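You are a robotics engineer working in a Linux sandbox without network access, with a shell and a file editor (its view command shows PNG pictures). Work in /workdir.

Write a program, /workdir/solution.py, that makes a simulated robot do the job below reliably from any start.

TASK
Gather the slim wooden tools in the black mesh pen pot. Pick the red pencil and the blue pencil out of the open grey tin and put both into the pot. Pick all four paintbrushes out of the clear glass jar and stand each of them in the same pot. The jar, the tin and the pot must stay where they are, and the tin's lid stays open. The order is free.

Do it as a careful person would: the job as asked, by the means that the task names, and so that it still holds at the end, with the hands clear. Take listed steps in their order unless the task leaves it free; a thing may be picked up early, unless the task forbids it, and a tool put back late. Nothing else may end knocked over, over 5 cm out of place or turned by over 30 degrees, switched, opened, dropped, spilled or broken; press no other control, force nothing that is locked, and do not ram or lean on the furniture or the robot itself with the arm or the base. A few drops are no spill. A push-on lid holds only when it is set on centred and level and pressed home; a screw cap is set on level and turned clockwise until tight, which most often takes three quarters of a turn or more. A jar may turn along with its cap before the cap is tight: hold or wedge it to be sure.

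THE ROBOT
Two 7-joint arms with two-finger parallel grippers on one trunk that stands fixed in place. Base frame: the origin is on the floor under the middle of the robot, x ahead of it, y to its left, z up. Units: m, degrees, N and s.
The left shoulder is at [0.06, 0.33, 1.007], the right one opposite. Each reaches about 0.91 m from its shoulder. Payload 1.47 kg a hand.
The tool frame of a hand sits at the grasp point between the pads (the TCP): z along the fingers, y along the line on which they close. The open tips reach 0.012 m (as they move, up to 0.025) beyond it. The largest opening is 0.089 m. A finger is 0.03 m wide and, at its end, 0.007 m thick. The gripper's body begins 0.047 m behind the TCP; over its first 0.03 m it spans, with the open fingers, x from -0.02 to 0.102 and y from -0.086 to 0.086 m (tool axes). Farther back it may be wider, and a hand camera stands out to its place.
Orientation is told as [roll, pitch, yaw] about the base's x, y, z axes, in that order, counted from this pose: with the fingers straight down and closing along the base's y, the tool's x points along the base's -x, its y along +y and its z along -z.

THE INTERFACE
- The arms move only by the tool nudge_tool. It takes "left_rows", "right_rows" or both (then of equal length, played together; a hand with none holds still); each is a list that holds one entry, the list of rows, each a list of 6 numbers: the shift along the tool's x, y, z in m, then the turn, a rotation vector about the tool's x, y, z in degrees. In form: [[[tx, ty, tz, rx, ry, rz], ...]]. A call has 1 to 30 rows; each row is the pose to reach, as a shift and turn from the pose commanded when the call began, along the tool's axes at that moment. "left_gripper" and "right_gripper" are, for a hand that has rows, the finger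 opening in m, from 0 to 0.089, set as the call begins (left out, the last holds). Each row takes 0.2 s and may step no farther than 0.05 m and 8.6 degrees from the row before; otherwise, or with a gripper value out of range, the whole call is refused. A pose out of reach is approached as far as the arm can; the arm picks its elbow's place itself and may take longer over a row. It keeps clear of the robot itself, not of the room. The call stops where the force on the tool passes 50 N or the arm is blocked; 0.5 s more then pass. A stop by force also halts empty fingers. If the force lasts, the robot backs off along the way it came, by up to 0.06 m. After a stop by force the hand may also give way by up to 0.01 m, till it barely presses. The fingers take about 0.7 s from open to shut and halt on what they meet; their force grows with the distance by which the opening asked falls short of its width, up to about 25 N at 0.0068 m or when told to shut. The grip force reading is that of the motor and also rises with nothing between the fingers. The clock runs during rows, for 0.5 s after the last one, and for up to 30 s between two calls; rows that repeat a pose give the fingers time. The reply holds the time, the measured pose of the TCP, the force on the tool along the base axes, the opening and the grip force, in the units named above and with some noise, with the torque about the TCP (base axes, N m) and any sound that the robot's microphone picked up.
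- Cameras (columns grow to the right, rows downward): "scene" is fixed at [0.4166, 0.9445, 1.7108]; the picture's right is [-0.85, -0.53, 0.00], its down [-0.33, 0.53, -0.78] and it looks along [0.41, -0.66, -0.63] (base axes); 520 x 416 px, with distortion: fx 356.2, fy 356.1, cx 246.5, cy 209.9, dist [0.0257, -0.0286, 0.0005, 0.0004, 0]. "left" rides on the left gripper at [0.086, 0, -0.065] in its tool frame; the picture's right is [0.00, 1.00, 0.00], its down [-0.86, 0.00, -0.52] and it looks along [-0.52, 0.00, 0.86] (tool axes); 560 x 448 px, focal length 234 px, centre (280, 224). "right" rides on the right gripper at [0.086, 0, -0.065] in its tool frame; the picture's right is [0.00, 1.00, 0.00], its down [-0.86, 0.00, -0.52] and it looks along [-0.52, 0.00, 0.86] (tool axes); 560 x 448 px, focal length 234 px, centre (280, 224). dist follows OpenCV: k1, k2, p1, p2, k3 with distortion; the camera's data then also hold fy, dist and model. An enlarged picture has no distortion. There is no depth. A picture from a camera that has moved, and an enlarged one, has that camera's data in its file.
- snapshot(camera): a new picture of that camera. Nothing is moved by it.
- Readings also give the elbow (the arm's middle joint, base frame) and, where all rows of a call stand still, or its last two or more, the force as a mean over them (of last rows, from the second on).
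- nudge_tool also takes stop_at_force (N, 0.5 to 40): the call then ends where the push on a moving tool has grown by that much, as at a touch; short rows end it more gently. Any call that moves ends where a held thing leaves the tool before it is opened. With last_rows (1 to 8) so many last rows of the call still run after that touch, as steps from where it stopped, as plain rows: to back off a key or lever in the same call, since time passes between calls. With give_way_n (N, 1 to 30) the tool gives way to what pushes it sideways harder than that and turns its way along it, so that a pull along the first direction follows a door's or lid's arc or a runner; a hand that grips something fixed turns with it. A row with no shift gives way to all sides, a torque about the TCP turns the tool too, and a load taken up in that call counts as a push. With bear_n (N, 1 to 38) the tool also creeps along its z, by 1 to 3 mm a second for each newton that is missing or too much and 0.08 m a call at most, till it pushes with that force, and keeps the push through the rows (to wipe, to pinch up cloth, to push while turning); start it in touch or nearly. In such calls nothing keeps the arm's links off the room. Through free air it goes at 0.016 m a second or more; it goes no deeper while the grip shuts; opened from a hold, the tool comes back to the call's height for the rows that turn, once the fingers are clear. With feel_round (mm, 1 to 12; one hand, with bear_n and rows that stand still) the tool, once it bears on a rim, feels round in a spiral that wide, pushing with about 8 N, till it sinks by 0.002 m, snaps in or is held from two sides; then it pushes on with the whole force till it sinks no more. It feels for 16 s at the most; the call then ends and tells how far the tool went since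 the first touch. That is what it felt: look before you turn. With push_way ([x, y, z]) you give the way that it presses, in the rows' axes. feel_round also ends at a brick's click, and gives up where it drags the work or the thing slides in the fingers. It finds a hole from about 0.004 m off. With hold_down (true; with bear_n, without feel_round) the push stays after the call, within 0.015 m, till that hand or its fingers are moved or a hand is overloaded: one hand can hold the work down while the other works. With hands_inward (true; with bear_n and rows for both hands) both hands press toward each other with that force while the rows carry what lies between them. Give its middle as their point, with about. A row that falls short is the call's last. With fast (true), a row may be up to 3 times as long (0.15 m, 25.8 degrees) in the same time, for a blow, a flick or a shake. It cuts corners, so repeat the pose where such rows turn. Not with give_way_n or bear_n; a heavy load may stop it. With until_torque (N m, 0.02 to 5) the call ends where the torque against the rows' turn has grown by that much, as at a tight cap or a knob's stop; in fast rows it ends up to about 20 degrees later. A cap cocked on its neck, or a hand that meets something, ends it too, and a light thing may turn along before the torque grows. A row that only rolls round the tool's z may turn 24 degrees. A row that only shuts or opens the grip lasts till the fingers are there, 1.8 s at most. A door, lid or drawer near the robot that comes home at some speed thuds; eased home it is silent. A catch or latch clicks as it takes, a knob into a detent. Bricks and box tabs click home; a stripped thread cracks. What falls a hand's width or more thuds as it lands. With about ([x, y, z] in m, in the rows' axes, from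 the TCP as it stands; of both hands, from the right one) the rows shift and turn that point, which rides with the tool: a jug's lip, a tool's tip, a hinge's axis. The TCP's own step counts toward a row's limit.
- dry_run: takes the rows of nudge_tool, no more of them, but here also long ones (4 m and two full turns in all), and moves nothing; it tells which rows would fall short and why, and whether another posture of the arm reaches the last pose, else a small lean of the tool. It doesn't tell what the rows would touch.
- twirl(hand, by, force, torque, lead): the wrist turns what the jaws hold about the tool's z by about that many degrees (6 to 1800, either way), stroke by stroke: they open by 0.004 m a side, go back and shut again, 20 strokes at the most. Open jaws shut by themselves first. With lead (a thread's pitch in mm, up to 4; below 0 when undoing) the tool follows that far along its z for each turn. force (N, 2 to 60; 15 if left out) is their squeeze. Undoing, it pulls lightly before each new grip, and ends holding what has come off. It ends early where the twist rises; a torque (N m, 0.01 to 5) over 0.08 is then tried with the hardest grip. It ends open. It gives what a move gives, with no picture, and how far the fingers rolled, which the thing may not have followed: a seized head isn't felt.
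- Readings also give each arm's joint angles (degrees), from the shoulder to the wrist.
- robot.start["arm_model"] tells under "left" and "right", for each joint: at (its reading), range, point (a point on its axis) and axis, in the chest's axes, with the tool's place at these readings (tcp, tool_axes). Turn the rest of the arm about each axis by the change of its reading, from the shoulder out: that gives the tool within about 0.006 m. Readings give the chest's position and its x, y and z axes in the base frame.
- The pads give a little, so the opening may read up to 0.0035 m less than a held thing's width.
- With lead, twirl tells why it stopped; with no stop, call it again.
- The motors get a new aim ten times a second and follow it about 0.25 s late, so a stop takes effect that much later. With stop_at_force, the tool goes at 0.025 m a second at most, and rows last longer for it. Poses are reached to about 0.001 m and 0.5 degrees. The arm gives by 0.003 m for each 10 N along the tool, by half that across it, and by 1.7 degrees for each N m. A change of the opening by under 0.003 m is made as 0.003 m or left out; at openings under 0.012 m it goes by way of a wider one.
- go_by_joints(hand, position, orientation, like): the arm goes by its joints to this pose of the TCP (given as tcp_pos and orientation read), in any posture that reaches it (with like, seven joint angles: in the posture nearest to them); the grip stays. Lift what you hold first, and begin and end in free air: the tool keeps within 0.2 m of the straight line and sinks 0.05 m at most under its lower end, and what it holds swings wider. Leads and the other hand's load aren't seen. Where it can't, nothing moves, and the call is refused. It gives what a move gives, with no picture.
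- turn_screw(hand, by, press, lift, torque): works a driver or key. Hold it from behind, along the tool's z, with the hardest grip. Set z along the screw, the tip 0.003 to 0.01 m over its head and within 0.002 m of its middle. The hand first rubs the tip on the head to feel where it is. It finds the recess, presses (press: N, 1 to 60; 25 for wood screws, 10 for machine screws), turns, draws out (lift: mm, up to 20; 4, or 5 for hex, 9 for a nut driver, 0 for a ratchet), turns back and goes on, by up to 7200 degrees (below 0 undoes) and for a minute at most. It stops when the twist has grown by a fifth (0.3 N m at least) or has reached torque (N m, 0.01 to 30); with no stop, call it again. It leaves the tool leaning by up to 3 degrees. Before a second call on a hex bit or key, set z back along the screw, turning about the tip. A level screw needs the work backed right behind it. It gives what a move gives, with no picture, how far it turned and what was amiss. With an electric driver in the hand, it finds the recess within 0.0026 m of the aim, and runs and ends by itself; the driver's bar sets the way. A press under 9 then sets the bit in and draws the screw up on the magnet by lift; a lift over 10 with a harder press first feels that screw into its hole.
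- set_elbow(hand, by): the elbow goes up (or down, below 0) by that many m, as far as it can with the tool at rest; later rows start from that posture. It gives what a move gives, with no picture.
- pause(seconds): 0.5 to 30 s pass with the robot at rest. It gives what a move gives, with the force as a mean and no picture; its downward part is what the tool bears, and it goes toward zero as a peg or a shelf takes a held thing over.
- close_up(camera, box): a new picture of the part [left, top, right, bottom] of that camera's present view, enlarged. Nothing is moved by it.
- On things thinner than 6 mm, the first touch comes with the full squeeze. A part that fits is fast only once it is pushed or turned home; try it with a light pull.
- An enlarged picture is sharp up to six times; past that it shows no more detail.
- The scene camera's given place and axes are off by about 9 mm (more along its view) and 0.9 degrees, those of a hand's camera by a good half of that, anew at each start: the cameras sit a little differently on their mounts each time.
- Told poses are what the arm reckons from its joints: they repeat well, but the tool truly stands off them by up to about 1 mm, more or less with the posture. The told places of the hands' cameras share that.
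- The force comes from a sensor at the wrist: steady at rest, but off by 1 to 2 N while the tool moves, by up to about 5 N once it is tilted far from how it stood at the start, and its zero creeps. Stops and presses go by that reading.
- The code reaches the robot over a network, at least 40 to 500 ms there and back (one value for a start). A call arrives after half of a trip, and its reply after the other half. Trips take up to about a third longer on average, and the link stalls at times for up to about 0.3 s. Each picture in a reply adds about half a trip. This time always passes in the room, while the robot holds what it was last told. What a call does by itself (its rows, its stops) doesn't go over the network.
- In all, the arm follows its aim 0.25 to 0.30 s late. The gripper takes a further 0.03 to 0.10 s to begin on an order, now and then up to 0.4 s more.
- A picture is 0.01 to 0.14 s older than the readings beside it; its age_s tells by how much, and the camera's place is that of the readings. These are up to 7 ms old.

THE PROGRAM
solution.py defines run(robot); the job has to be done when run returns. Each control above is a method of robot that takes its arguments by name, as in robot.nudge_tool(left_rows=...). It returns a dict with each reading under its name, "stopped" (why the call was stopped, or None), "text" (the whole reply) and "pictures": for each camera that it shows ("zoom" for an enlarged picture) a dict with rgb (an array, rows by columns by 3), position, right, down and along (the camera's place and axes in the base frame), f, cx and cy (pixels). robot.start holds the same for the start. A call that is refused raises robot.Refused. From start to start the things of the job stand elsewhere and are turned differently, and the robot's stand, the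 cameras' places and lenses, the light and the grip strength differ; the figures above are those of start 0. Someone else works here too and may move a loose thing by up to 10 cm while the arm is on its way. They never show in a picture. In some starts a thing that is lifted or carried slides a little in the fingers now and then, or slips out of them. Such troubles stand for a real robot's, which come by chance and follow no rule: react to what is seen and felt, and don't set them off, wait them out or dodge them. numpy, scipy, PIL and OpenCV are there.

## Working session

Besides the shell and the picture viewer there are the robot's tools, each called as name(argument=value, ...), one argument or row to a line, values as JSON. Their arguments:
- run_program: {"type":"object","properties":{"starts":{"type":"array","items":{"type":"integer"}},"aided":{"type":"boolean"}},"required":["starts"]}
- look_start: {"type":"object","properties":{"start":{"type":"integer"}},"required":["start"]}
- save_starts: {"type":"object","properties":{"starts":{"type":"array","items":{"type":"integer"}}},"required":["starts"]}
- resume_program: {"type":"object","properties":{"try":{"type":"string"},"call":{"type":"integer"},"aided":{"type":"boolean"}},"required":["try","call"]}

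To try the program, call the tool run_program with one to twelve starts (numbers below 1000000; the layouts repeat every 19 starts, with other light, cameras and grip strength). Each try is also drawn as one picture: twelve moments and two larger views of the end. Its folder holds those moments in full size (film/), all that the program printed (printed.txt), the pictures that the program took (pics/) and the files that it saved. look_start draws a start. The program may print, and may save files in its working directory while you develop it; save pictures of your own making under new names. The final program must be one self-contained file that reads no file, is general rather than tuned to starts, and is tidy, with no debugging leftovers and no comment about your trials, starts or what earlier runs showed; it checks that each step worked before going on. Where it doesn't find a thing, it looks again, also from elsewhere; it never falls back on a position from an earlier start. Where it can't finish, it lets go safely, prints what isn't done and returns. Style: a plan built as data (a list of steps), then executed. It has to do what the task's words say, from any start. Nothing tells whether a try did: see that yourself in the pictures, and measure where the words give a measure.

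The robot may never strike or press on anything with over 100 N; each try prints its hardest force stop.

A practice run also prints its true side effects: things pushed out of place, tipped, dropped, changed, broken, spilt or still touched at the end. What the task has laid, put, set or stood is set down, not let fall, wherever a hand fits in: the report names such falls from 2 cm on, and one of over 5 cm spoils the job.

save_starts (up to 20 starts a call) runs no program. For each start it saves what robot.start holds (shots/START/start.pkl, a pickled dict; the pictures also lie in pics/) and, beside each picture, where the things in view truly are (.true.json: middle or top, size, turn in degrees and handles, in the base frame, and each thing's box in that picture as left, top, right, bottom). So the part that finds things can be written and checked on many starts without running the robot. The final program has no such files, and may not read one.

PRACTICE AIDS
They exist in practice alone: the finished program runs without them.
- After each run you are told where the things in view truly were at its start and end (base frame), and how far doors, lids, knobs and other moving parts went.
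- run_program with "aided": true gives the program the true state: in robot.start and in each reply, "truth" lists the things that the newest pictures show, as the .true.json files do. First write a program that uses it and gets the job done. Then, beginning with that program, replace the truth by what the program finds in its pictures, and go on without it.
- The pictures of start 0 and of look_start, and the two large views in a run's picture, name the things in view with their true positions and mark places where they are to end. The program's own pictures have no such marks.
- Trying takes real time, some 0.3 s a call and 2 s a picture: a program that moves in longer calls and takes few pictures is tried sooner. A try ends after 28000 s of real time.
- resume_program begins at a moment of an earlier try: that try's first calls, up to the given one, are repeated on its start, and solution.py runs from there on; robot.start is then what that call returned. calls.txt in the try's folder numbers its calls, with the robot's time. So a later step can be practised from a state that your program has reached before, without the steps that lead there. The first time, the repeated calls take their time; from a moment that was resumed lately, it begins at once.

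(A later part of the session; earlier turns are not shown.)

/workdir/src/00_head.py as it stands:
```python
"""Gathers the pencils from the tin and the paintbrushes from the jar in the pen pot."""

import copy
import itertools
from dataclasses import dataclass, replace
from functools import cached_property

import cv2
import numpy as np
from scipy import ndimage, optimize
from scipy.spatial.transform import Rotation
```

```bash
cd /workdir && cat src/30_hand* src/60_choose*
```

```text
# ---------------------------------------------------------------- moving a hand

MARGIN = 0.02
LEADS = sorted(itertools.product((0.0, 0.03, 0.07, 0.11, 0.16, 0.22), (0.0, 0.05, 0.11)), key=sum)   # up, back


class Trouble(Exception):
    """A step did not go as planned."""


class Hand:
    """One arm with its gripper and its camera."""

    def __init__(self, robot, name):
        self.robot, self.name, self.other = robot, name, None
        self.side = 1 if name == "left" else -1
        self.kinematics = Kinematics(robot.start, name)
        self.held = None
        self.read(robot.start)
        self.aim = self.pose
        first = robot.start["pictures"][name]
        self.mount = np.linalg.inv(self.pose) @ camera_pose(first)
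        self.lens = first["f"], first["cx"], first["cy"], first["rgb"].shape[1], first["rgb"].shape[0]
        self.mount_error, self.cast = np.eye(4), np.zeros(3, np.float32)

    def read(self, reply):
        axes = Rotation.from_euler("xyz", reply[f"{self.name}_orientation"], degrees=True).as_matrix()
        self.pose = pose(reply[f"{self.name}_tcp_pos"], axes @ FINGERS_DOWN)
        self.posture = np.radians(reply[f"{self.name}_joint angles"])
        self.opening = reply[f"{self.name}_finger_gap"]

    def shape(self):
        """The gripper and what it holds, as balls in the tool frame."""
        return np.vstack([hand_balls(self.opening)] + ([self.held.balls()] if self.held else []))

    def body(self):
        """Arm, gripper and load where they are now."""
        return np.vstack([placed([self.pose], self.shape())[0], arm_balls(self.kinematics, self.posture[None])[0]])

    def play(self, path, opening=None, **options):
        """Goes through the poses, one to a row; returns why it was stopped, if it was."""
        if opening is not None:
            options[f"{self.name}_gripper"] = float(opening)
        for first in range(0, len(path), 20):
            part = path[first:first + 20]
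            options[f"{self.name}_rows"] = [[step_between(self.aim, T).tolist() for T in part]]
            reply = self.robot.nudge_tool(**options)
            options.pop(f"{self.name}_gripper", None)
            self.read(reply)
            log("play", self, reply, part[-1])
            miss = step_between(part[-1], self.pose)
            if reply["stopped"] or length(miss[:3]) > 0.005 or length(miss[3:]) > 3:
                self.aim = self.pose
                return reply["stopped"] or "fell short"
            self.aim = stepped(part[-1], 0.3 * miss)
        return None

    def set_opening(self, opening):
        self.play([self.aim] * 5, opening)

    def room_from_other(self, poses, postures):
        """Free distance to the other arm at each pose."""
        shape, other = self.shape(), self.other.body()
        own = np.concatenate([placed(poses, shape[(shape[:, 3] > 0.006) | (np.arange(len(shape)) % 4 == 0)]),
                              arm_balls(self.kinematics, postures)], 1)
        other = other[(other[:, 3] > 0.015) | (np.arange(len(other)) % 6 == 0)]
        return (length(own[:, :, None, :3] - other[:, :3]) - own[:, :, None, 3] - other[:, 3]).min((1, 2))

    def room(self, world, poses, postures):
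        """Free distance around hand, load and arm at each pose."""
        hand, arm = placed(poses, self.shape()), arm_balls(self.kinematics, postures)
        return np.minimum(world.room(hand), world.room(arm[:, 7:]))

    def can_go(self, reach, goal):
        """Whether the arm gets from a planned pose to the goal in a straight line."""
        return self.kinematics.follow(reach.posture, straight([reach.pose, goal])) is not None

    def leads(self, world, open_air, start, posture):
        """Straight ways from a pose up and back into the open air: (poses, postures), the shortest first."""
        home = unit((self.kinematics.shoulder - start[:3, 3]) * [1, 1, 0])
        needed = min(self.room(world, [start], posture[None])[0] - 0.003, MARGIN)
        for up, back in LEADS:
            path = straight([start, shifted(start, up * UP + back * home)])
            if open_air.room(placed(path[-1:], self.shape()))[0] >= MARGIN:
                postures = self.kinematics.follow(posture, path)
                if postures is not None and self.room(world, path, postures).min() >= needed:
                    yield path, postures

    def route(self, world, goal, posture):
        """A clear path to the goal, or None. Where it can, it crosses above anything that may have been moved."""
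        for above in (POT_HEIGHT + 0.005 if self.held else TALLEST - MARGIN, 0.0):
            open_air = replace(world, table=world.table + above)
            outs, ins = (list(itertools.islice(self.leads(world, open_air, *end), 6))
                         for end in ((self.aim, self.posture), (goal, posture)))
            for i, j in sorted(itertools.product(range(len(outs)), range(len(ins))), key=sum):
                (rise, rising), (sink, sinking) = outs[i], ins[j]
                swinging = line(rising[-1], sinking[-1], 0.05)
                swing = list(self.kinematics.forward(swinging)[0])
                path, postures = rise + swing + sink[::-1], np.vstack([rising, swinging, sinking[::-1]])
                if (self.room(open_air, swing, swinging).min() >= MARGIN
                        and self.room_from_other(path[::2], postures[::2]).min() >= MARGIN):
                    return paced([self.aim] + path + [goal], *((0.02, 6.0) if self.held else (0.04, 8.0)))
        return None

    def raise_elbow(self):
        """The elbow sags as the arm moves; the plans count on its being up."""
        (easy,), _ = self.kinematics.postures([self.pose])
        wanted, now = self.kinematics.forward(np.array([easy, self.posture]))[1][:, 3, 2]
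        if wanted - now > 0.015:
            reply = self.robot.set_elbow(hand=self.name, by=float(wanted - now))
            self.read(reply)
            log("play", self, reply, self.aim)

    def try_travel(self, world, goal, posture):
        """Goes to the goal if there is a clear way; tells whether there was."""
        path = self.route(world, goal, posture)
        if path is None:
            return False
        if self.play(path + [goal]):
            raise Trouble(f"the {self.name} hand was stopped on its way")
        self.raise_elbow()
        return True

    def travel(self, world, goal):
        self.raise_elbow()
        (posture,), (strain,) = self.kinematics.postures([goal])
        if np.isinf(strain) or not self.try_travel(world, goal, posture):
            log("noroute", self, world, goal)
            raise Trouble(f"there is no clear way for the {self.name} hand")

    def go_straight(self, goal, shift=0.02, **options):
        stopped = self.play(straight([self.aim, goal], shift) + [goal], **options)
        if stopped:
            raise Trouble(f"the {self.name} hand was stopped on its way")

    @property
    def camera(self):
        return self.pose @ self.mount @ self.mount_error

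    def faces(self, target):
        """Whether the target is well inside the camera's view."""
        return angle_between(target - self.camera[:3, 3], self.camera[:3, 2]) < 35

    def camera_at(self, target, azimuth, elevation, distance, spin):
        """The tool pose from which the camera sees the target clear of the fingers."""
        sight = level(azimuth) * np.cos(np.radians(elevation)) - UP * np.sin(np.radians(elevation))
        axes = pointing(target, azimuth, 90 - elevation, spin)[:3, :3] @ turn([0, 1, 0], 18)
        return pose(target - distance * sight - axes @ self.mount[:3, 3], axes)

    def go_and_see(self, world, target, azimuth, elevation, distance):
        """Takes the camera as near to this view of the target as it can; tells whether it did."""
        self.raise_elbow()
        changes = list(itertools.product((0, -15, 15, -30, 30), (0, 12, 24), (0, 0.06), range(-135, 181, 45)))
        goals = np.array([self.camera_at(target, azimuth + a, elevation + e, distance + d, spin)
                          for a, e, d, spin in changes])
        postures, strain = self.kinematics.postures(goals)
        cost = strain + np.abs(changes)[:, :3] @ [0.1, 0.1, 15] + 0.3 * length(postures - self.posture)
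        cost[np.minimum(self.room(world, goals, postures), self.room_from_other(goals, postures)) < 0.03] = np.inf
        return any(self.try_travel(world, goals[i], postures[i]) for i in np.argsort(cost)[:12] if np.isfinite(cost[i]))

    def picture(self, points=None):
        """A new picture, enlarged to the part that shows the points if any are given."""
        if points is None:
            return Picture(self.robot.snapshot(camera=self.name)["pictures"][self.name], self, 0.4)
        f, cx, cy, width, height = self.lens
        seen = carry(np.linalg.inv(self.camera), points)
        pixels = f * seen[:, :2] / np.maximum(seen[:, 2:], 0.01) + [cx, cy]
        size = np.array([width, height])
        half = size / 2 * np.clip(1.1 * (np.ptp(pixels, axis=0) / size).max(), 0.2, 1)
        centre = np.clip((pixels.min(0) + pixels.max(0)) / 2, half, size - half)
        box = np.r_[centre - half, centre + half].round().tolist()
        return Picture(self.robot.close_up(camera=self.name, box=box)["pictures"]["zoom"], self, seen[:, 2].mean())


def paced(path, shift, angle):
    """The path in evenly spread rows no longer than this, without its first pose."""
    steps = [step_between(A, B) for A, B in zip(path, path[1:])]
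    marks = np.cumsum([0] + [max(length(s[:3]) / shift, length(s[3:]) / angle, 1e-6) for s in steps])
    rows = []
    for mark in np.linspace(0, marks[-1], int(np.ceil(marks[-1])) + 1)[1:]:
        i = min(np.searchsorted(marks, mark), len(steps)) - 1
        rows.append(stepped(path[i], steps[i] * (mark - marks[i]) / (marks[i + 1] - marks[i])))
    return rows
# ---------------------------------------------------------------- choosing how to take a tool and how to stand it in the pot

PAD_WIDTH, PAD_SHORT = 0.032, 0.001        # the pads end this far short of the tips
WIDE, SHUT, LOOSE = 0.015, 0.008, 0.022   # finger openings: round a tool, on it, and to let it go
EMPTY = 0.002                             # shut fingers that read less than this hold nothing
APPROACH, RETREAT, HOVER = 0.13, 0.09, 0.05


@dataclass(frozen=True, eq=False)
class Reach:
    """A pose for a hand, with the stick as it then is in the room and in the tool frame."""
    hand: Hand
    pose: np.ndarray
    posture: np.ndarray
    stick: Stick
    held: Stick
    cost: float

    def back(self, distance):
        """The pose this far back along the fingers."""
        return shifted(self.pose, -distance * self.pose[:3, 2])

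    def corrected(self, held, shift):
        """The same for a stick that lies otherwise in the hand and a place that has shifted."""
        T = shifted(self.pose, shift) @ hold_frame(self.held) @ np.linalg.inv(hold_frame(held))
        return replace(self, pose=T, stick=held.moved(T), held=held)

    def over_rim(self, height):
        """The pose drawn out along the stick until its foot is this high over the pot's rim."""
        return shifted(self.pose, self.stick.axis / self.stick.axis[2] * (POT_HEIGHT - POT_FLOOR + height))


def lack(have, want):
    return np.maximum(0, want - have)


def hold_frame(held):
    return frame(held.foot, [0, 1, 0], held.axis)


def all_round(stick, held, step):
    """The tool poses, all round the stick's axis, in which it lies in the hand as `held` does."""
    rolls = np.array([pose(0 * UP, turn(UP, roll)) for roll in range(0, 360, step)])
    return frame(stick.foot, across(stick.axis)[0], stick.axis) @ rolls @ np.linalg.inv(hold_frame(held))


def swept(shape, way, distances):
    """The balls of a shape at each of these distances along a way."""
    return np.vstack([shape + np.r_[distance * way, 0] for distance in distances])


def crowding(world, shapes, give):
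    """What it costs to take up this room. Vessels are kept clear of; loose tools may yield by `give`."""
    vessels = replace(world, sticks=()).room(shapes, table=False)
    tools = World(sticks=world.sticks).room(shapes, table=False)
    cost = 300 * lack(vessels, 0.008) + 300 * lack(tools, 0.004) + 500 * lack(tools, 0.0)
    return np.where((vessels > 0.002) & (tools > -give), cost, np.inf)


def easiest(hand, world, poses, costs, count):
    """Of the cheapest poses, those that the arm reaches: (cost, index, posture), the best first."""
    facing = poses[:, :3, 2] @ unit((poses[0, :3, 3] - hand.kinematics.shoulder) * [1, 1, 0] - 0.4 * UP)
    chosen = np.argsort(costs - 2 * facing)[:count]
    postures, strain = hand.kinematics.postures(poses[chosen])
    arm = world.room(arm_balls(hand.kinematics, postures)[:, 7:])
    total = costs[chosen] + strain + np.where(arm > 0.01, 50 * lack(arm, 0.04), np.inf)
    return [(total[i], chosen[i], postures[i]) for i in np.argsort(total) if np.isfinite(total[i])]


def holds(stick, bites):
    """Ways for a stick to lie between the pads, with the tips this far past its axis: (held stick, cost)."""
    grips = stick.kind.grips
    for grip, slant, bite, way in itertools.product(grips, (-12, 0, 12, 24, 36), bites, (1, -1)):
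        sin, cos = np.sin(np.radians(slant)), np.cos(np.radians(slant))
        axis = np.array([way * cos, 0, -sin])
        depth = fingertip(SHUT) - (bite - PAD_WIDTH / 2 * abs(sin)) / cos
        contact = (bite - PAD_SHORT) / max(abs(sin) * cos, 0.01)
        cost = 400 * lack(contact, 0.022) + 250 * lack(bite, 0.012) + 25 * abs(grip - grips[0]) + (way < 0)
        yield replace(stick, foot=depth * UP - grip * axis, axis=axis), cost


def lowest_point(poses):
    """The height of the lowest part of an open hand at each pose."""
    tips = balls(lattice([-PAD_WIDTH / 2, PAD_WIDTH / 2], [-WIDE / 2 - 0.007, WIDE / 2 + 0.007], [fingertip(WIDE)]), 0.0)
    return (placed(poses, np.vstack([tips, hand_balls(WIDE)])) @ [0, 0, 1, -1]).min(1)


def lies_flat(world, stick):
    return stick.at(stick.kind.grips[0])[2] - world.floor(stick.middle) < 0.009


def way_out(world, stick):
    """The shift that takes a stick clear of everything around it."""
    way = stick.axis * np.sign(stick.axis[2]) if world.in_jar(stick) or world.in_pot(stick) else UP
    distances = np.arange(0.05, 0.27, 0.01)
    clear = world.without(stick).room(placed([pose(d * way, np.eye(3)) for d in distances], stick.balls())) > MARGIN
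    return way * distances[np.flatnonzero(np.r_[True, ~clear[:-1]])[-1]]


def grasps(hands, world, stick, give):
    """Ways to take a stick, the best first."""
    around, options = world.without(stick).near(stick.at(stick.kind.grips[0]), 0.22), []
    jaws = balls(lattice([-0.0125, 0, 0.0125], [0], fingertip(SHUT) - np.arange(0.004, 0.07, 0.007)), 0.004)
    open_hand = np.vstack([swept(hand_balls(WIDE), -UP, (0, 0.035)), jaws])
    floor, flat = world.floor(stick.middle), lies_flat(world, stick)
    for held, cost in holds(stick, [stick.kind.radius] if flat else [0.007, 0.010, 0.014]):
        poses = all_round(stick, held, 2 if flat else 6)
        height = lowest_point(poses) - floor
        fits = (poses[:, 2, 2] < 0.1) & (height > 0.002)
        if flat:
            fits = (poses[:, 2, 2] < 0) & (np.abs(poses[:, 2, 1]) < 0.16)
            poses[:, 2, 3] -= height
        if fits.any():
            costs = cost + flat * 25 * np.abs(poses[fits, 2, 1]) + crowding(around, placed(poses[fits], open_hand), give)
            options += [(T, held, c) for T, c in zip(poses[fits], costs) if np.isfinite(c)]
    if not options:
        return []
    poses, helds, costs = zip(*options)
    found = [Reach(hand, poses[i], posture, stick, helds[i], cost + 3 * lack(hand.side * stick.foot[1], 0.1))
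             for hand in hands
             for cost, i, posture in easiest(hand, world, np.array(poses), np.array(costs), 250)]
    return sorted(found, key=lambda reach: reach.cost)


def slots(world, stick):
    """The best places for a stick in the pot, leaning so that it has little left to settle: (stick, cost)."""
    feet = world.pot + UP * (POT_FLOOR + 0.003) + np.vstack([ring(0 * UP, 0.026, 16), ring(0 * UP, 0.013, 8)])
    mouths = world.pot + UP * POT_HEIGHT + ring(0 * UP, 0.025, 24)
    places = [replace(stick, foot=foot, axis=unit(mouth - foot)) for foot in feet for mouth in mouths
              if length((mouth - foot)[:2]) > 0.022]
    shapes = np.array([np.vstack([s.balls(), balls(s.at(np.arange(0.16, 0.36, 0.006)), 0.004)]) for s in places])
    axes = np.array([s.axis for s in places])
    away = unit(axes[:, :2]) @ unit(world.pot[:2])
    costs = 25 * (axes[:, 2] - axes[:, 2].min()) + 1.5 * (1 - away) + crowding(replace(world, pot=None), shapes, 0.008)
    return [(places[i], costs[i]) for i in np.argsort(costs)[:70] if np.isfinite(costs[i])]


def placings(hand, world, held, places):
    """Ways for a hand to stand the stick that it holds in one of these places, the best first."""
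    shape = np.vstack([swept(hand_balls(LOOSE), -UP, (0, 0.035)), swept(hand_balls(SHUT), held.axis, (0.025, 0.05))])
    around = world.near(world.pot + UP * 0.15, 0.22)
    sight = level(watch_azimuth(hand.other, world.pot))
    options = []
    for place, cost in places:
        poses = all_round(place, held, 15)
        poses = poses[(poses[:, 2, 2] < 0.0) & (np.abs(poses[:, :3, 1] @ sight) > 0.45)]
        if len(poses):
            costs = cost + crowding(around, placed(poses, shape), 0.002) + 3 * lack(np.abs(poses[:, :3, 1] @ sight), 0.75)
            options += [(T, place, c) for T, c in zip(poses, costs) if np.isfinite(c)]
    if not options:
        return
    poses, sticks, costs = zip(*options)
    for cost, i, posture in easiest(hand, world, np.array(poses), np.array(costs), 200)[:40]:
        reach = Reach(hand, poses[i], posture, sticks[i], held, cost)
        if hand.can_go(reach, reach.over_rim(HOVER)) and hand.can_go(reach, reach.back(RETREAT)):
            yield reach


def watch_azimuth(hand, point):
    """Which way a hand looks at a point from its own side of the robot."""
    return azimuth_of(point) - 65 * hand.side


def best_grasp(hands, world, sticks, give):
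    """The best way to take one of these sticks that also lets the hand stand it in the pot, or None."""
    candidates = sorted((g for stick in sticks for g in grasps(hands, world, stick, give)), key=lambda g: g.cost)
    places, ends, best = slots(world, sticks[0]), {}, (np.inf, None)
    for grasp in candidates:
        if len(ends) >= 10 and best[1]:
            break
        key = (grasp.hand, *grasp.held.axis.round(2))
        if key not in ends:
            ends[key] = next((p.cost for p in placings(grasp.hand, world.without(grasp.stick), grasp.held, places)), np.inf)
        if (grasp.cost + ends[key] < best[0] and grasp.hand.can_go(grasp, grasp.back(APPROACH))
                and grasp.hand.can_go(grasp, shifted(grasp.pose, way_out(world, grasp.stick)))):
            best = grasp.cost + ends[key], grasp
    return best[1]
```

```bash
cd /workdir && cat src/70_job*; cat dev/build.sh dev/lg.sh dev/devlog.py dev/devtail.py
```

```text
# ---------------------------------------------------------------- the job

HIGHEST_TABLE = 0.82
SURVEY = [(0.52, 0.20, 0, 0, 150), (0.60, 0.16, 0, 0, 90), (0.62, 0.24, 0, 25, 0),   # x, y, heading, tilt, spin
          (0.58, 0.20, 0, 0, -90), (0.50, 0.27, -80, 40, 0)]
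RIM_CLEAR_ENOUGH, TIN_CLEAR_ENOUGH = 0.2, 0.5
TRIES = 4


def outline(base, radius, height):
    return np.vstack([ring(base, radius / 2, 8), ring(base + UP * height, radius, 8)])


def sorts(*kinds):
    """Every (kind, colour) that there may be, twice over since colours repeat."""
    return [(kind, colour) for kind in kinds for colour in kind.colours] * 2


class Job:
    """The robot's two hands and what it knows of the table."""

    def __init__(self, robot):
        self.hands = left, right = Hand(robot, "left"), Hand(robot, "right")
        left.other, right.other = right, left
        self.world = World(table=HIGHEST_TABLE)
        self.surveyed = False
        self.lost = None      # a tool as it last was in a hand, until it is seen again
        self.setbacks = 0     # in the present step

    # ---- looking

    def nearer_hand(self, point):
        return min(self.hands, key=lambda hand: length(hand.kinematics.shoulder - point))

    def park(self, hand):
        goal = pointing([0.42, 0.45 * hand.side, 1.17], -60 * hand.side, 15)
        if length(goal[:3, 3] - hand.pose[:3, 3]) > 0.01:
            hand.travel(self.world, goal)

    def post(self, hand):
        """Has a hand watch the pot from the side, out of the other hand's way."""
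        target = self.world.pot + UP * 0.15
        azimuth, sight = watch_azimuth(hand, target), target - hand.camera[:3, 3]
        if hand.faces(target) and 0.36 < length(sight) < 0.5 and angle_between(sight * [1, 1, 0], level(azimuth)) < 32:
            return
        if not hand.other.held:
            self.park(hand.other)
        if not hand.go_and_see(self.world, target, azimuth, 32, 0.40):
            raise Trouble(f"the {hand.name} hand finds no place to watch the pot from")

    def look(self, hand, target, points, elevation, sides):
        """Enlarged pictures of the points from several sides, and from other sides after each setback."""
        self.post(hand.other)
        bearing, pictures = azimuth_of(target - hand.kinematics.shoulder) + (0, 20, -20)[self.setbacks % 3], []
        for side in sides:
            if hand.go_and_see(self.world, target, bearing - side * hand.side, elevation, 0.32):
                pictures.append(hand.picture(points))
        if len(pictures) < 2:
            raise Trouble(f"the {hand.name} hand finds no places to look from")
        return pictures + ([hand.other.picture(points)] if hand.other.faces(target) else [])

    def unexplained(self, pictures):
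        """The pictures less what the tin hides and what the known tools account for."""
        for stick in self.world.sticks:
            pictures = [p.apart_from(stick) for p in pictures]
        return [behind_tin(p, self.world.tin) for p in pictures]

    def not_there(self, name):
        self.surveyed = False
        return Trouble(f"the {name} is not where it was")

    def look_into(self, hand, name, score, radius):
        """Finds the pot or the jar anew: its base, and the pictures of it."""
        base = getattr(self.world, name)
        for _ in range(2):
            pictures = self.look(hand, base + UP * 0.14, outline(base, radius, TALLEST - 0.02), 45, (60, 15, -30))
            found, clarity = find_vessel(pictures, score, self.world.table, around(base, 0.11), 0.003)
            log("vessel", score, found, clarity)
            if clarity < RIM_CLEAR_ENOUGH:
                raise self.not_there(name)
            base, moved = found, length(found - base)
            if moved < 0.035:
                break
        return base, pictures

    def look_at_pot(self, hand):
        base, pictures = self.look_into(hand, "pot", pot_score, 0.10)
        self.world = replace(self.world.without(*self.world.potted), pot=base)
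        found = find_sticks(self.unexplained(pictures), column(base, 0.085, 0.03, 0.19), sorts(PENCIL, BRUSH))
        log("sticks", "pot", found)
        self.world = self.world.plus(*filter(self.world.in_pot, found))

    def look_at_jar(self):
        base, pictures = self.look_into(self.nearer_hand(self.world.jar), "jar", jar_score, 0.08)
        self.world = replace(self.world.without(*filter(self.world.in_jar, self.world.sticks)), jar=base)
        found = find_sticks(self.unexplained(pictures), column(base, 0.055, 0.02, 0.19), sorts(BRUSH))
        log("sticks", "jar", found)
        self.world = self.world.plus(*filter(self.world.in_jar, found))

    def look_at_tin(self):
        world, centre = self.world, self.world.tin[:3, 3]
        pictures = self.look(self.nearer_hand(centre), centre, outline(centre, 0.15, 0.06), 66, (65, -65))
        tin, clarity = refine_tin(pictures, world.tin, 0.009)
        log("vessel", refine_tin, tin[:3, 3], clarity)
        if clarity < TIN_CLEAR_ENOUGH:
            raise self.not_there("tin")
        self.world = replace(world.without(*[s for s in world.sticks if world.over_tin(s.middle)]), tin=tin)
        floor = plan_grid(world.floor(centre) + PENCIL.radius, 0.001, around(centre, 0.11)).reshape(-1, 3)
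        found = find_sticks(self.unexplained(pictures), floor, sorts(PENCIL), UP)
        log("sticks", "tin", found)
        self.world = self.world.plus(*[s for s in found if self.world.over_tin(s.middle)])

    def look_around(self, point, radius, wanted):
        """Looks for a loose tool that lies or leans anywhere near a point of the table."""
        base = np.r_[point[:2], self.world.table]
        pictures = self.look(self.nearer_hand(base), base, outline(base, 1.3 * radius, 0.05), 62, (60, 0, -60))
        found = find_sticks(self.unexplained(pictures), column(base, radius, 0.004, 0.13, 0.0025), [wanted])
        log("sticks", "around", found)
        return next(iter(found), None)

    def search(self, wanted, places):
        """Looks for a stray tool around each of the places, and notes it where it is first found."""
        for place in places:
            rough = self.look_around(place, 0.22, wanted)
            stick = rough and self.look_around(rough.middle, 0.12, wanted)
            if stick:
                self.world = self.world.plus(stick)
                return

    def survey(self):
        """Finds the table and the three vessels, and what is in the jar and the pot."""
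        pictures, elsewhere = [], 0.03 * (self.setbacks % 3)
        for hand in self.hands:
            self.park(hand.other)
            for x, y, heading, tilt, spin in SURVEY:
                spot = [x - elsewhere, (y + elsewhere) * hand.side, 1.16 + elsewhere]
                hand.travel(self.world, pointing(spot, heading * hand.side, tilt, spin * hand.side))
                pictures.append(hand.picture())
        table = calibrate(self.hands, pictures)
        for hand in self.hands:
            hand.cast = colour_cast([p for p in pictures if p.hand is hand], table)
        pot, pot_clarity = find_vessel(pictures, pot_score, table, BENCH, 0.005)
        jar, jar_clarity = find_bunch(pictures, table)
        tin, tin_clarity = find_tin(pictures, table)
        log("survey", table, pot, pot_clarity, jar, jar_clarity, tin, tin_clarity)
        if pot_clarity < 0.1 or jar_clarity < 0.03 or tin_clarity < 0.25:
            raise Trouble("the pot, the jar and the tin are not all seen")
        self.world, self.surveyed = World(table, pot, jar, tin), True
        self.look_at_jar()
        self.look_at_pot(self.nearer_hand(pot))

    # ---- taking a tool

    def aim_at(self, grasp):
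        """Makes sure by the hand's own picture that nothing has been moved; returns the grasp, corrected."""
        world, hand, stick, sideways = self.world, grasp.hand, grasp.stick, grasp.pose[:3, 1]
        if world.in_jar(stick):
            pictures = [hand.picture(ring(world.jar + UP * JAR_HEIGHT, 0.06, 8))]
            base, clarity = find_vessel(pictures, jar_score, world.table, around(world.jar, 0.03), 0.002)
            log("vessel", jar_score, base, clarity)
            if clarity < RIM_CLEAR_ENOUGH or length(base - world.jar) > 0.006:
                raise Trouble("the jar has been moved")
            return grasp
        pictures = [behind_tin(hand.picture(stick.at(line(0, stick.kind.length, 0.05))), world.tin)]
        seen = fit_stick(pictures, stick, np.cross(sideways, stick.axis), 0.03)
        grip = (grasp.pose[:3, 3] - stick.foot) @ stick.axis
        off = seen.at(grip) - stick.at(grip)
        log("aim", seen, off @ sideways, off @ stick.axis)
        if seen.score < 0.2 or abs(off @ sideways) > 0.005 or abs(off @ stick.axis) > 0.010:
            raise Trouble(f"the {stick.name} has been moved")
        return replace(grasp, pose=shifted(grasp.pose, (off @ sideways) * sideways))

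    def take(self, sticks):
        """Grips the handiest of these sticks and draws it clear; returns the hand."""
        grasp = best_grasp(self.hands, self.world, sticks, 0.002 + 0.001 * min(self.setbacks, 4))
        if grasp is None:
            raise Trouble(f"there is no way to take the {sticks[0].name}")
        log("grasp", grasp)
        hand, stick = grasp.hand, grasp.stick
        self.post(hand.other)
        hand.travel(self.world, grasp.back(APPROACH))
        self.aim_at(grasp)
        hand.go_straight(grasp.back(0.05), opening=WIDE)
        grasp = self.aim_at(grasp)
        if lies_flat(self.world, stick):
            hand.go_straight(grasp.back(0.005), 0.01, stop_at_force=6)
            hand.play(straight([hand.aim, grasp.back(-0.005)], 0.0007), stop_at_force=3)
            hand.aim = hand.pose
            hand.play([shifted(hand.aim, -0.0005 * UP)] * 2)
        else:
            hand.go_straight(grasp.pose, 0.01, stop_at_force=6)
        hand.set_opening(0.0)
        if not EMPTY < hand.opening < 2.6 * stick.kind.radius:
            raise Trouble(f"the fingers did not close on the {stick.name} alone")
        lift = way_out(self.world, stick)
        hand.held, self.world = grasp.held, self.world.without(stick)
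        hand.go_straight(shifted(hand.aim, lift), 0.015)
        return hand

    # ---- standing it in the pot

    def check_load(self, hand):
        """Measures where the pot stands and how the held stick lies in the fingers."""
        world, load = self.world, hand.held.moved(hand.pose)
        points = np.vstack([outline(world.pot, 0.07, POT_HEIGHT), ring(load.top, 0.03, 4), ring(load.foot, 0.05, 4)])
        pictures = [hand.other.picture(points), hand.picture(points)]
        base, clarity = find_vessel(pictures, pot_score, world.table, around(world.pot, 0.11), 0.003)
        held = fit_in_hand(pictures[:1], hand)
        log("load", hand, held, base, clarity)
        if clarity < RIM_CLEAR_ENOUGH or held.score < 0.2:
            raise Trouble("the pot and the held tool are not both seen")
        self.world, hand.held = world.with_pot_at(base), held

    def place(self, hand):
        """Lowers the held stick into the pot until it stands there, and lets go."""
        self.post(hand.other)
        planned = next(placings(hand, self.world, hand.held, slots(self.world, hand.held)), None)
        if planned is None:
            raise Trouble(f"there is no way to stand the {hand.held.name} in the pot")
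        log("placing", planned)
        pot = self.world.pot
        hand.travel(self.world, planned.over_rim(HOVER))
        for lower_to in (lambda reach: reach.over_rim(0.012), lambda reach: reach.pose):
            self.check_load(hand)
            if length(self.world.pot - pot) > 0.012 or length(hand.held.foot - planned.held.foot) > 0.025:
                raise Trouble("the pot or the held tool has moved")
            goal = lower_to(planned.corrected(hand.held, self.world.pot - pot))
            hand.play(straight([hand.aim, goal], 0.01) + [goal], stop_at_force=4)
            if hand.opening < EMPTY:
                raise Trouble(f"the {hand.held.name} slipped out")
        self.check_load(hand)
        stick = hand.held.moved(hand.pose)
        if not self.world.in_pot(stick) or stick.foot[2] > self.world.table + POT_FLOOR + 0.02:
            raise Trouble(f"the {stick.name} did not go down into the pot")
        self.let_go(hand)
        self.look_at_pot(hand)

    def let_go(self, hand):
        """Opens the fingers and draws them straight back."""
        if hand.held:
            self.lost, hand.held = hand.held.moved(hand.pose), None
        hand.set_opening(LOOSE)
        if hand.pose[2, 3] < self.world.table + TALLEST:
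            hand.play(straight([hand.aim, shifted(hand.aim, -RETREAT * hand.aim[:3, 2])], 0.015), stop_at_force=10)

    # ---- the steps

    def gather(self, kind, colours, count):
        """Sees to it that this many tools of the kind, of these colours, stand in the pot."""
        def matching(sticks):
            return [s for s in sticks if s.kind is kind and s.colour in colours]

        def outside():
            return matching(self.world.without(*self.world.potted).sticks)

        hand = next((hand for hand in self.hands if hand.held), None)
        if hand is None:
            if not self.surveyed:
                self.survey()
            elif self.setbacks:
                self.look_at_pot(self.nearer_hand(self.world.pot))
            if len(matching(self.world.potted)) >= count:
                return
            self.world = self.world.without(*[s for s in outside() if not self.world.in_jar(s)])
            self.look_at_tin() if kind is PENCIL else self.look_at_jar()
            if self.lost and sum(s.kind is kind for s in self.world.sticks) < kind.count:
                self.search((self.lost.kind, self.lost.colour), [self.lost.middle])
            if not outside():
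                raise Trouble("it is not seen")
            strays = [s for s in outside() if not self.world.in_jar(s)]
            hand, self.lost = self.take(strays or outside()), None
        self.place(hand)
        if len(matching(self.world.potted)) < count:
            raise Trouble("it is not seen standing in the pot")
        self.lost = None

    def recover(self):
        """After a setback, brings the hands out into free air; a tool that is still held stays held."""
        self.setbacks += 1
        for hand in self.hands:
            if not hand.held or hand.opening < EMPTY:
                if hand.held or hand.opening < LOOSE - 0.003:
                    self.let_go(hand)
            else:
                load = hand.held.moved(hand.pose)
                if self.world.room(load.balls()[None])[0] < MARGIN or self.world.in_pot(load):
                    hand.play(straight([hand.aim, shifted(hand.aim, way_out(self.world, load))], 0.015))

    def withdraw(self):
        for hand in self.hands:
            self.park(hand)


PLAN = [
    ("find the pot, the jar and the tin", Job.survey, ()),
    ("put the blue pencil into the pot", Job.gather, (PENCIL, ["blue"], 1)),
    ("put the red pencil into the pot", Job.gather, (PENCIL, ["red"], 1)),
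    *[(f"stand paintbrush {count} in the pot", Job.gather, (BRUSH, BRUSH.colours, count)) for count in (1, 2, 3, 4)],
    ("take the hands away", Job.withdraw, ()),
]


def run(robot):
    job = Job(robot)
    for title, action, arguments in PLAN:
        log("step", title, job)
        job.setbacks = 0
        while job.setbacks < TRIES:
            try:
                action(job, *arguments)
                break
            except Trouble as trouble:
                log("TROUBLE", trouble)
                reason = str(trouble)
                job.recover()
        else:
            print(f"Not done: {title}: {reason}")
            return
#!/bin/bash
# dev build (with logging) or "final" build
cd /workdir
join(){ for f in "$@"; do cat $f; printf '\n\n'; done; }
if [ "$1" = final ]; then
  join src/*.py | grep -vE '^\s*log\(' | python3 -c "
import sys,re
s=sys.stdin.read(); s=re.sub(r'\n{4,}','\n\n\n',s); print(s.rstrip())" > solution.py
else
  join src/00_head.py dev/devlog.py $(ls src/*.py | tail -n +2) dev/devtail.py > solution.py
fi
python3 -m py_compile solution.py && wc -l solution.py
#!/bin/bash
# compact log
sed -e 's/the commanded pose.*//; s/the force on the tool changed by as much as was asked/FORCE/; s/pot\[[0-9, -]*804\] //' "$@" | cut -c1-260
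import pickle, time, atexit
LOGF=open('log.txt','w'); T0=time.time(); META={'pics':[],'events':[]}; TRUTH={}; CTX={'step':''}
def note(*a):
    print(*a,file=LOGF); LOGF.flush()
def mm(v): return np.round(1000*np.asarray(v,float)).astype(int).tolist()
def sdesc(s): return '%s %.2f foot%s mid%s lean %.0f to %.0f'%(s.name,s.score,mm(s.foot),mm(s.middle),angle_between(s.axis,UP),azimuth_of(s.axis))
def hdesc(h):
    grip=-h.foot[0]/h.axis[0]; return 'grip %.1f slant %.1f way %d depth %.1f'%(1000*grip,-np.degrees(np.arcsin(h.axis[2])),np.sign(h.axis[0]),1000*(fingertip(0.008)-h.at(grip)[2]))
def rdesc(g):
    z=g.pose[:3,2]
    return '%s c=%.1f at %s head %.0f down %.0f q=%s | %s | %s'%(g.hand.name,g.cost,mm(g.pose[:3,3]),azimuth_of(z),-np.degrees(np.arcsin(z[2])),np.degrees(g.posture).round().astype(int).tolist(),hdesc(g.held),sdesc(g.stick))
def truth():
    t=TRUTH.get('now')
    if t: note('      truth',' '.join('%s%s%s'%(x['name'].split()[-1],mm(x.get('centre',x.get('top'))),x.get('tilt','')) for x in t if x['name'] in('pencil','art brush','pen pot','brush jar','cash tin')))
def plain(s): return (s.kind.name,s.colour,s.foot,s.axis,s.score)
def save():
    pickle.dump(META,open('meta.pkl','wb'))
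def log(what,*a):
    if what=='play':
        hand,reply,goal=a
        m=step_between(goal,hand.pose)
        extra=' '.join(l for l in reply['text'].split('\n') if 'sound' in l.lower() or 'hear' in l.lower())
        note('    play',hand.name[0],'t=%.1f'%reply['time_s'],mm(reply[hand.name+'_tcp_pos']),'miss %.1f %.1f'%(1000*length(m[:3]),length(m[3:])),'gap',hand.opening,'F',reply[hand.name+'_wrist_force'],np.round(reply[hand.name+'_joint angles']).astype(int).tolist(),reply['stopped'] or '',extra)
    elif what=='picture':
        p=a[0]; h=p.hand
        if not getattr(h.robot,'_wrapped',False):
            pass
        META['pics'].append(dict(hand=h.name,told=p.told,f=p.f,centre=p.centre,robot=p.robot.astype(np.float32),range=p.range,tool=h.pose,opening=h.opening,step=CTX['step'],truth=TRUTH.get('now')))
    elif what=='step':
        CTX['step']=a[0]; note('== %s (real %.0f s, pic %d)'%(a[0],time.time()-T0,len(META['pics']))); CTX['job']=a[1]
    elif what=='survey':
        table,pot,ps,jar,js,tin,ts=a
        note('  survey table %.4f pot %s %.2f bunch %s %.3f tin %s %.2f'%(table,mm(pot),ps,mm(jar),js,None if tin is None else mm(tin[:3,3]),ts))
        META['table']=table; META['hands']={h.name:(h.mount_error,h.cast) for h in CTX['job'].hands}
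    elif what=='vessel':
        note('  vessel',a[0].__name__,mm(a[1]),'%.2f'%a[2],'pic',len(META['pics']))
    elif what=='sticks':
        for s in a[1]: note('  seen in',a[0],sdesc(s))
        truth()
        w=CTX['job'].world
        META['events'].append(dict(what=a[0],pic=len(META['pics']),found=[plain(s) for s in a[1]],known=[plain(s) for s in w.sticks],pot=w.pot,jar=w.jar,tin=w.tin)); save()
    elif what in('grasp','placing'):
        note(' ',what,rdesc(a[0]),'(real %.0f)'%(time.time()-T0))
    elif what=='aim':
        note('  aim %.2f side %.1f along %.1f'%(a[0].score,1000*a[1],1000*a[2]),'pic',len(META['pics']))
    elif what=='load':
        hand,held,base,c=a
        note('  load',hdesc(held),'|',sdesc(held.moved(hand.pose)),'| pot',mm(base),'%.2f'%c,'pic',len(META['pics'])); truth()
        w=CTX['job'].world
        META['events'].append(dict(what='load',pic=len(META['pics']),hand=hand.name,pose=hand.pose,opening=hand.opening,before=plain(hand.held),found=[plain(held)],known=[plain(s) for s in w.sticks],pot=base,jar=w.jar,tin=w.tin)); save()
    elif what=='noroute':
        hand,w,goal=a
        META['events'].append(dict(what='noroute',pic=len(META['pics']),hand=hand.name,goal=goal,known=[plain(s) for s in w.sticks],pot=w.pot,jar=w.jar,tin=w.tin,table=w.table,
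            hands={h.name:(h.aim,h.posture,h.opening,h.held and plain(h.held)) for h in (hand,hand.other)})); save()
    elif what=='calibration': pass
    else: note(' ',what,*a)
class Spy:
    def __init__(s,r): s._r=r; s.start=r.start; s.Refused=r.Refused
    def __getattr__(s,n):
        f=getattr(s._r,n)
        def g(**k):
            out=f(**k)
            if out.get('pictures') and 'truth' in out: TRUTH['now']=out['truth']
            if n in('nudge_tool','set_elbow'):
                odd=[l for l in out['text'].split('\n') if not l.startswith(('time_s','left','right','chest','stopped','truth'))]
                if n=='set_elbow': note('    ELBOW',round(k['by'],3))
                if odd: note('    TEXT',' / '.join(odd)[:300])
            return out
        return g
_run=run
def run(robot):
    try: _run(Spy(robot))
    finally:
        save(); note('end real %.0f s'%(time.time()-T0))
```

run_program(
  starts=[1,0],
  aided=true,
)

```text
start 1: the program ran to its end; ended at 651 s after 291 calls; force stops 0; side effects: none; picture: runs/010_start1/film.png
truly, at the start (base frame, m): art brush middle [0.631, -0.23, 0.926], turned -72.0 degrees; pen pot top [0.556, 0.093, 0.804], turned -180.0 degrees; display stand middle [1.253, 0.605, 0.935], turned -90.0 degrees; art brush middle [0.642, -0.224, 0.926], turned -40.0 degrees; art brush middle [0.647, -0.207, 0.926], turned 7.0 degrees; art brush middle [0.64, -0.197, 0.924], turned 4.0 degrees; pencil middle [0.622, 0.27, 0.806], turned -90.0 degrees; pencil middle [0.588, 0.27, 0.806], turned -90.0 degrees; brush jar middle [0.625, -0.21, 0.875], turned -90.0 degrees; pen pot middle [0.556, 0.093, 0.849], turned -180.0 degrees
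truly, at the end (base frame, m): art brush middle [0.584, 0.103, 0.896], turned 23.0 degrees; pen pot top [0.556, 0.093, 0.804], turned -180.0 degrees; display stand middle [1.253, 0.605, 0.935], turned -90.0 degrees; art brush middle [0.587, 0.095, 0.898], turned 18.0 degrees; art brush middle [0.573, 0.12, 0.9], turned 30.0 degrees; art brush middle [0.588, 0.087, 0.9], turned 13.0 degrees; pencil middle [0.57, 0.103, 0.876], turned 27.0 degrees; pencil middle [0.566, 0.109, 0.877], turned 26.0 degrees; cash tin lid middle [0.706, 0.27, 0.924], turned to 105.0 degrees (shut 0.0, open 105.0); brush jar middle [0.625, -0.21, 0.875], turned -90.0 degrees; cash tin middle [0.622, 0.27, 0.829], turned -90.0 degrees
truly, parts that move: cash tin lid turns from 0 (shut) to 105 (open) degrees: 105 at the start, 105 to 105 on the way, 105 at the end; tag topper punch lever turns from 0 (shut) to 11 (open) degrees: -0 at the start, -0 to -0 on the way, -0 at the end

start 0: the program ran to its end; ended at 504 s after 229 calls; force stops 0; side effects: none; picture: runs/010_start0/film.png
truly, at the start (base frame, m): art brush middle [0.681, -0.28, 0.926], turned -72.0 degrees; pen pot top [0.579, -0.202, 0.804], turned 10.0 degrees; display stand middle [1.288, 0.561, 0.935], turned 101.0 degrees; art brush middle [0.692, -0.274, 0.926], turned -40.0 degrees; art brush middle [0.697, -0.257, 0.926], turned 7.0 degrees; art brush middle [0.69, -0.247, 0.924], turned 4.0 degrees; pencil middle [0.672, 0.22, 0.806], turned -90.0 degrees; pencil middle [0.638, 0.22, 0.806], turned -90.0 degrees; pen pot middle [0.579, -0.202, 0.849], turned 10.0 degrees; brush jar middle [0.675, -0.26, 0.875], turned -90.0 degrees
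truly, at the end (base frame, m): art brush middle [0.61, -0.197, 0.897], turned -4.0 degrees; pen pot top [0.579, -0.202, 0.804], turned 10.0 degrees; display stand middle [1.288, 0.561, 0.935], turned 101.0 degrees; art brush middle [0.607, -0.189, 0.899], turned 0.0 degrees; art brush middle [0.604, -0.222, 0.901], turned -6.0 degrees; art brush middle [0.733, -0.218, 0.803], turned 6.0 degrees; pencil middle [0.595, -0.204, 0.876], turned -5.0 degrees; pencil middle [0.594, -0.212, 0.876], turned -4.0 degrees; pen pot middle [0.579, -0.202, 0.849], turned 10.0 degrees; brush jar middle [0.675, -0.26, 0.875], turned -90.0 degrees; cash tin lid middle [0.756, 0.22, 0.924], turned to 105.0 degrees (shut 0.0, open 105.0); cash tin middle [0.672, 0.22, 0.829], turned -90.0 degrees
truly, parts that move: cash tin lid turns from 0 (shut) to 105 (open) degrees: 105 at the start, 105 to 105 on the way, 105 at the end; tag topper punch lever turns from 0 (shut) to 11 (open) degrees: -0 at the start, -0 to -0 on the way, -0 at the end
Not done: stand paintbrush 4 in the pot: the right hand finds no places to look from
```

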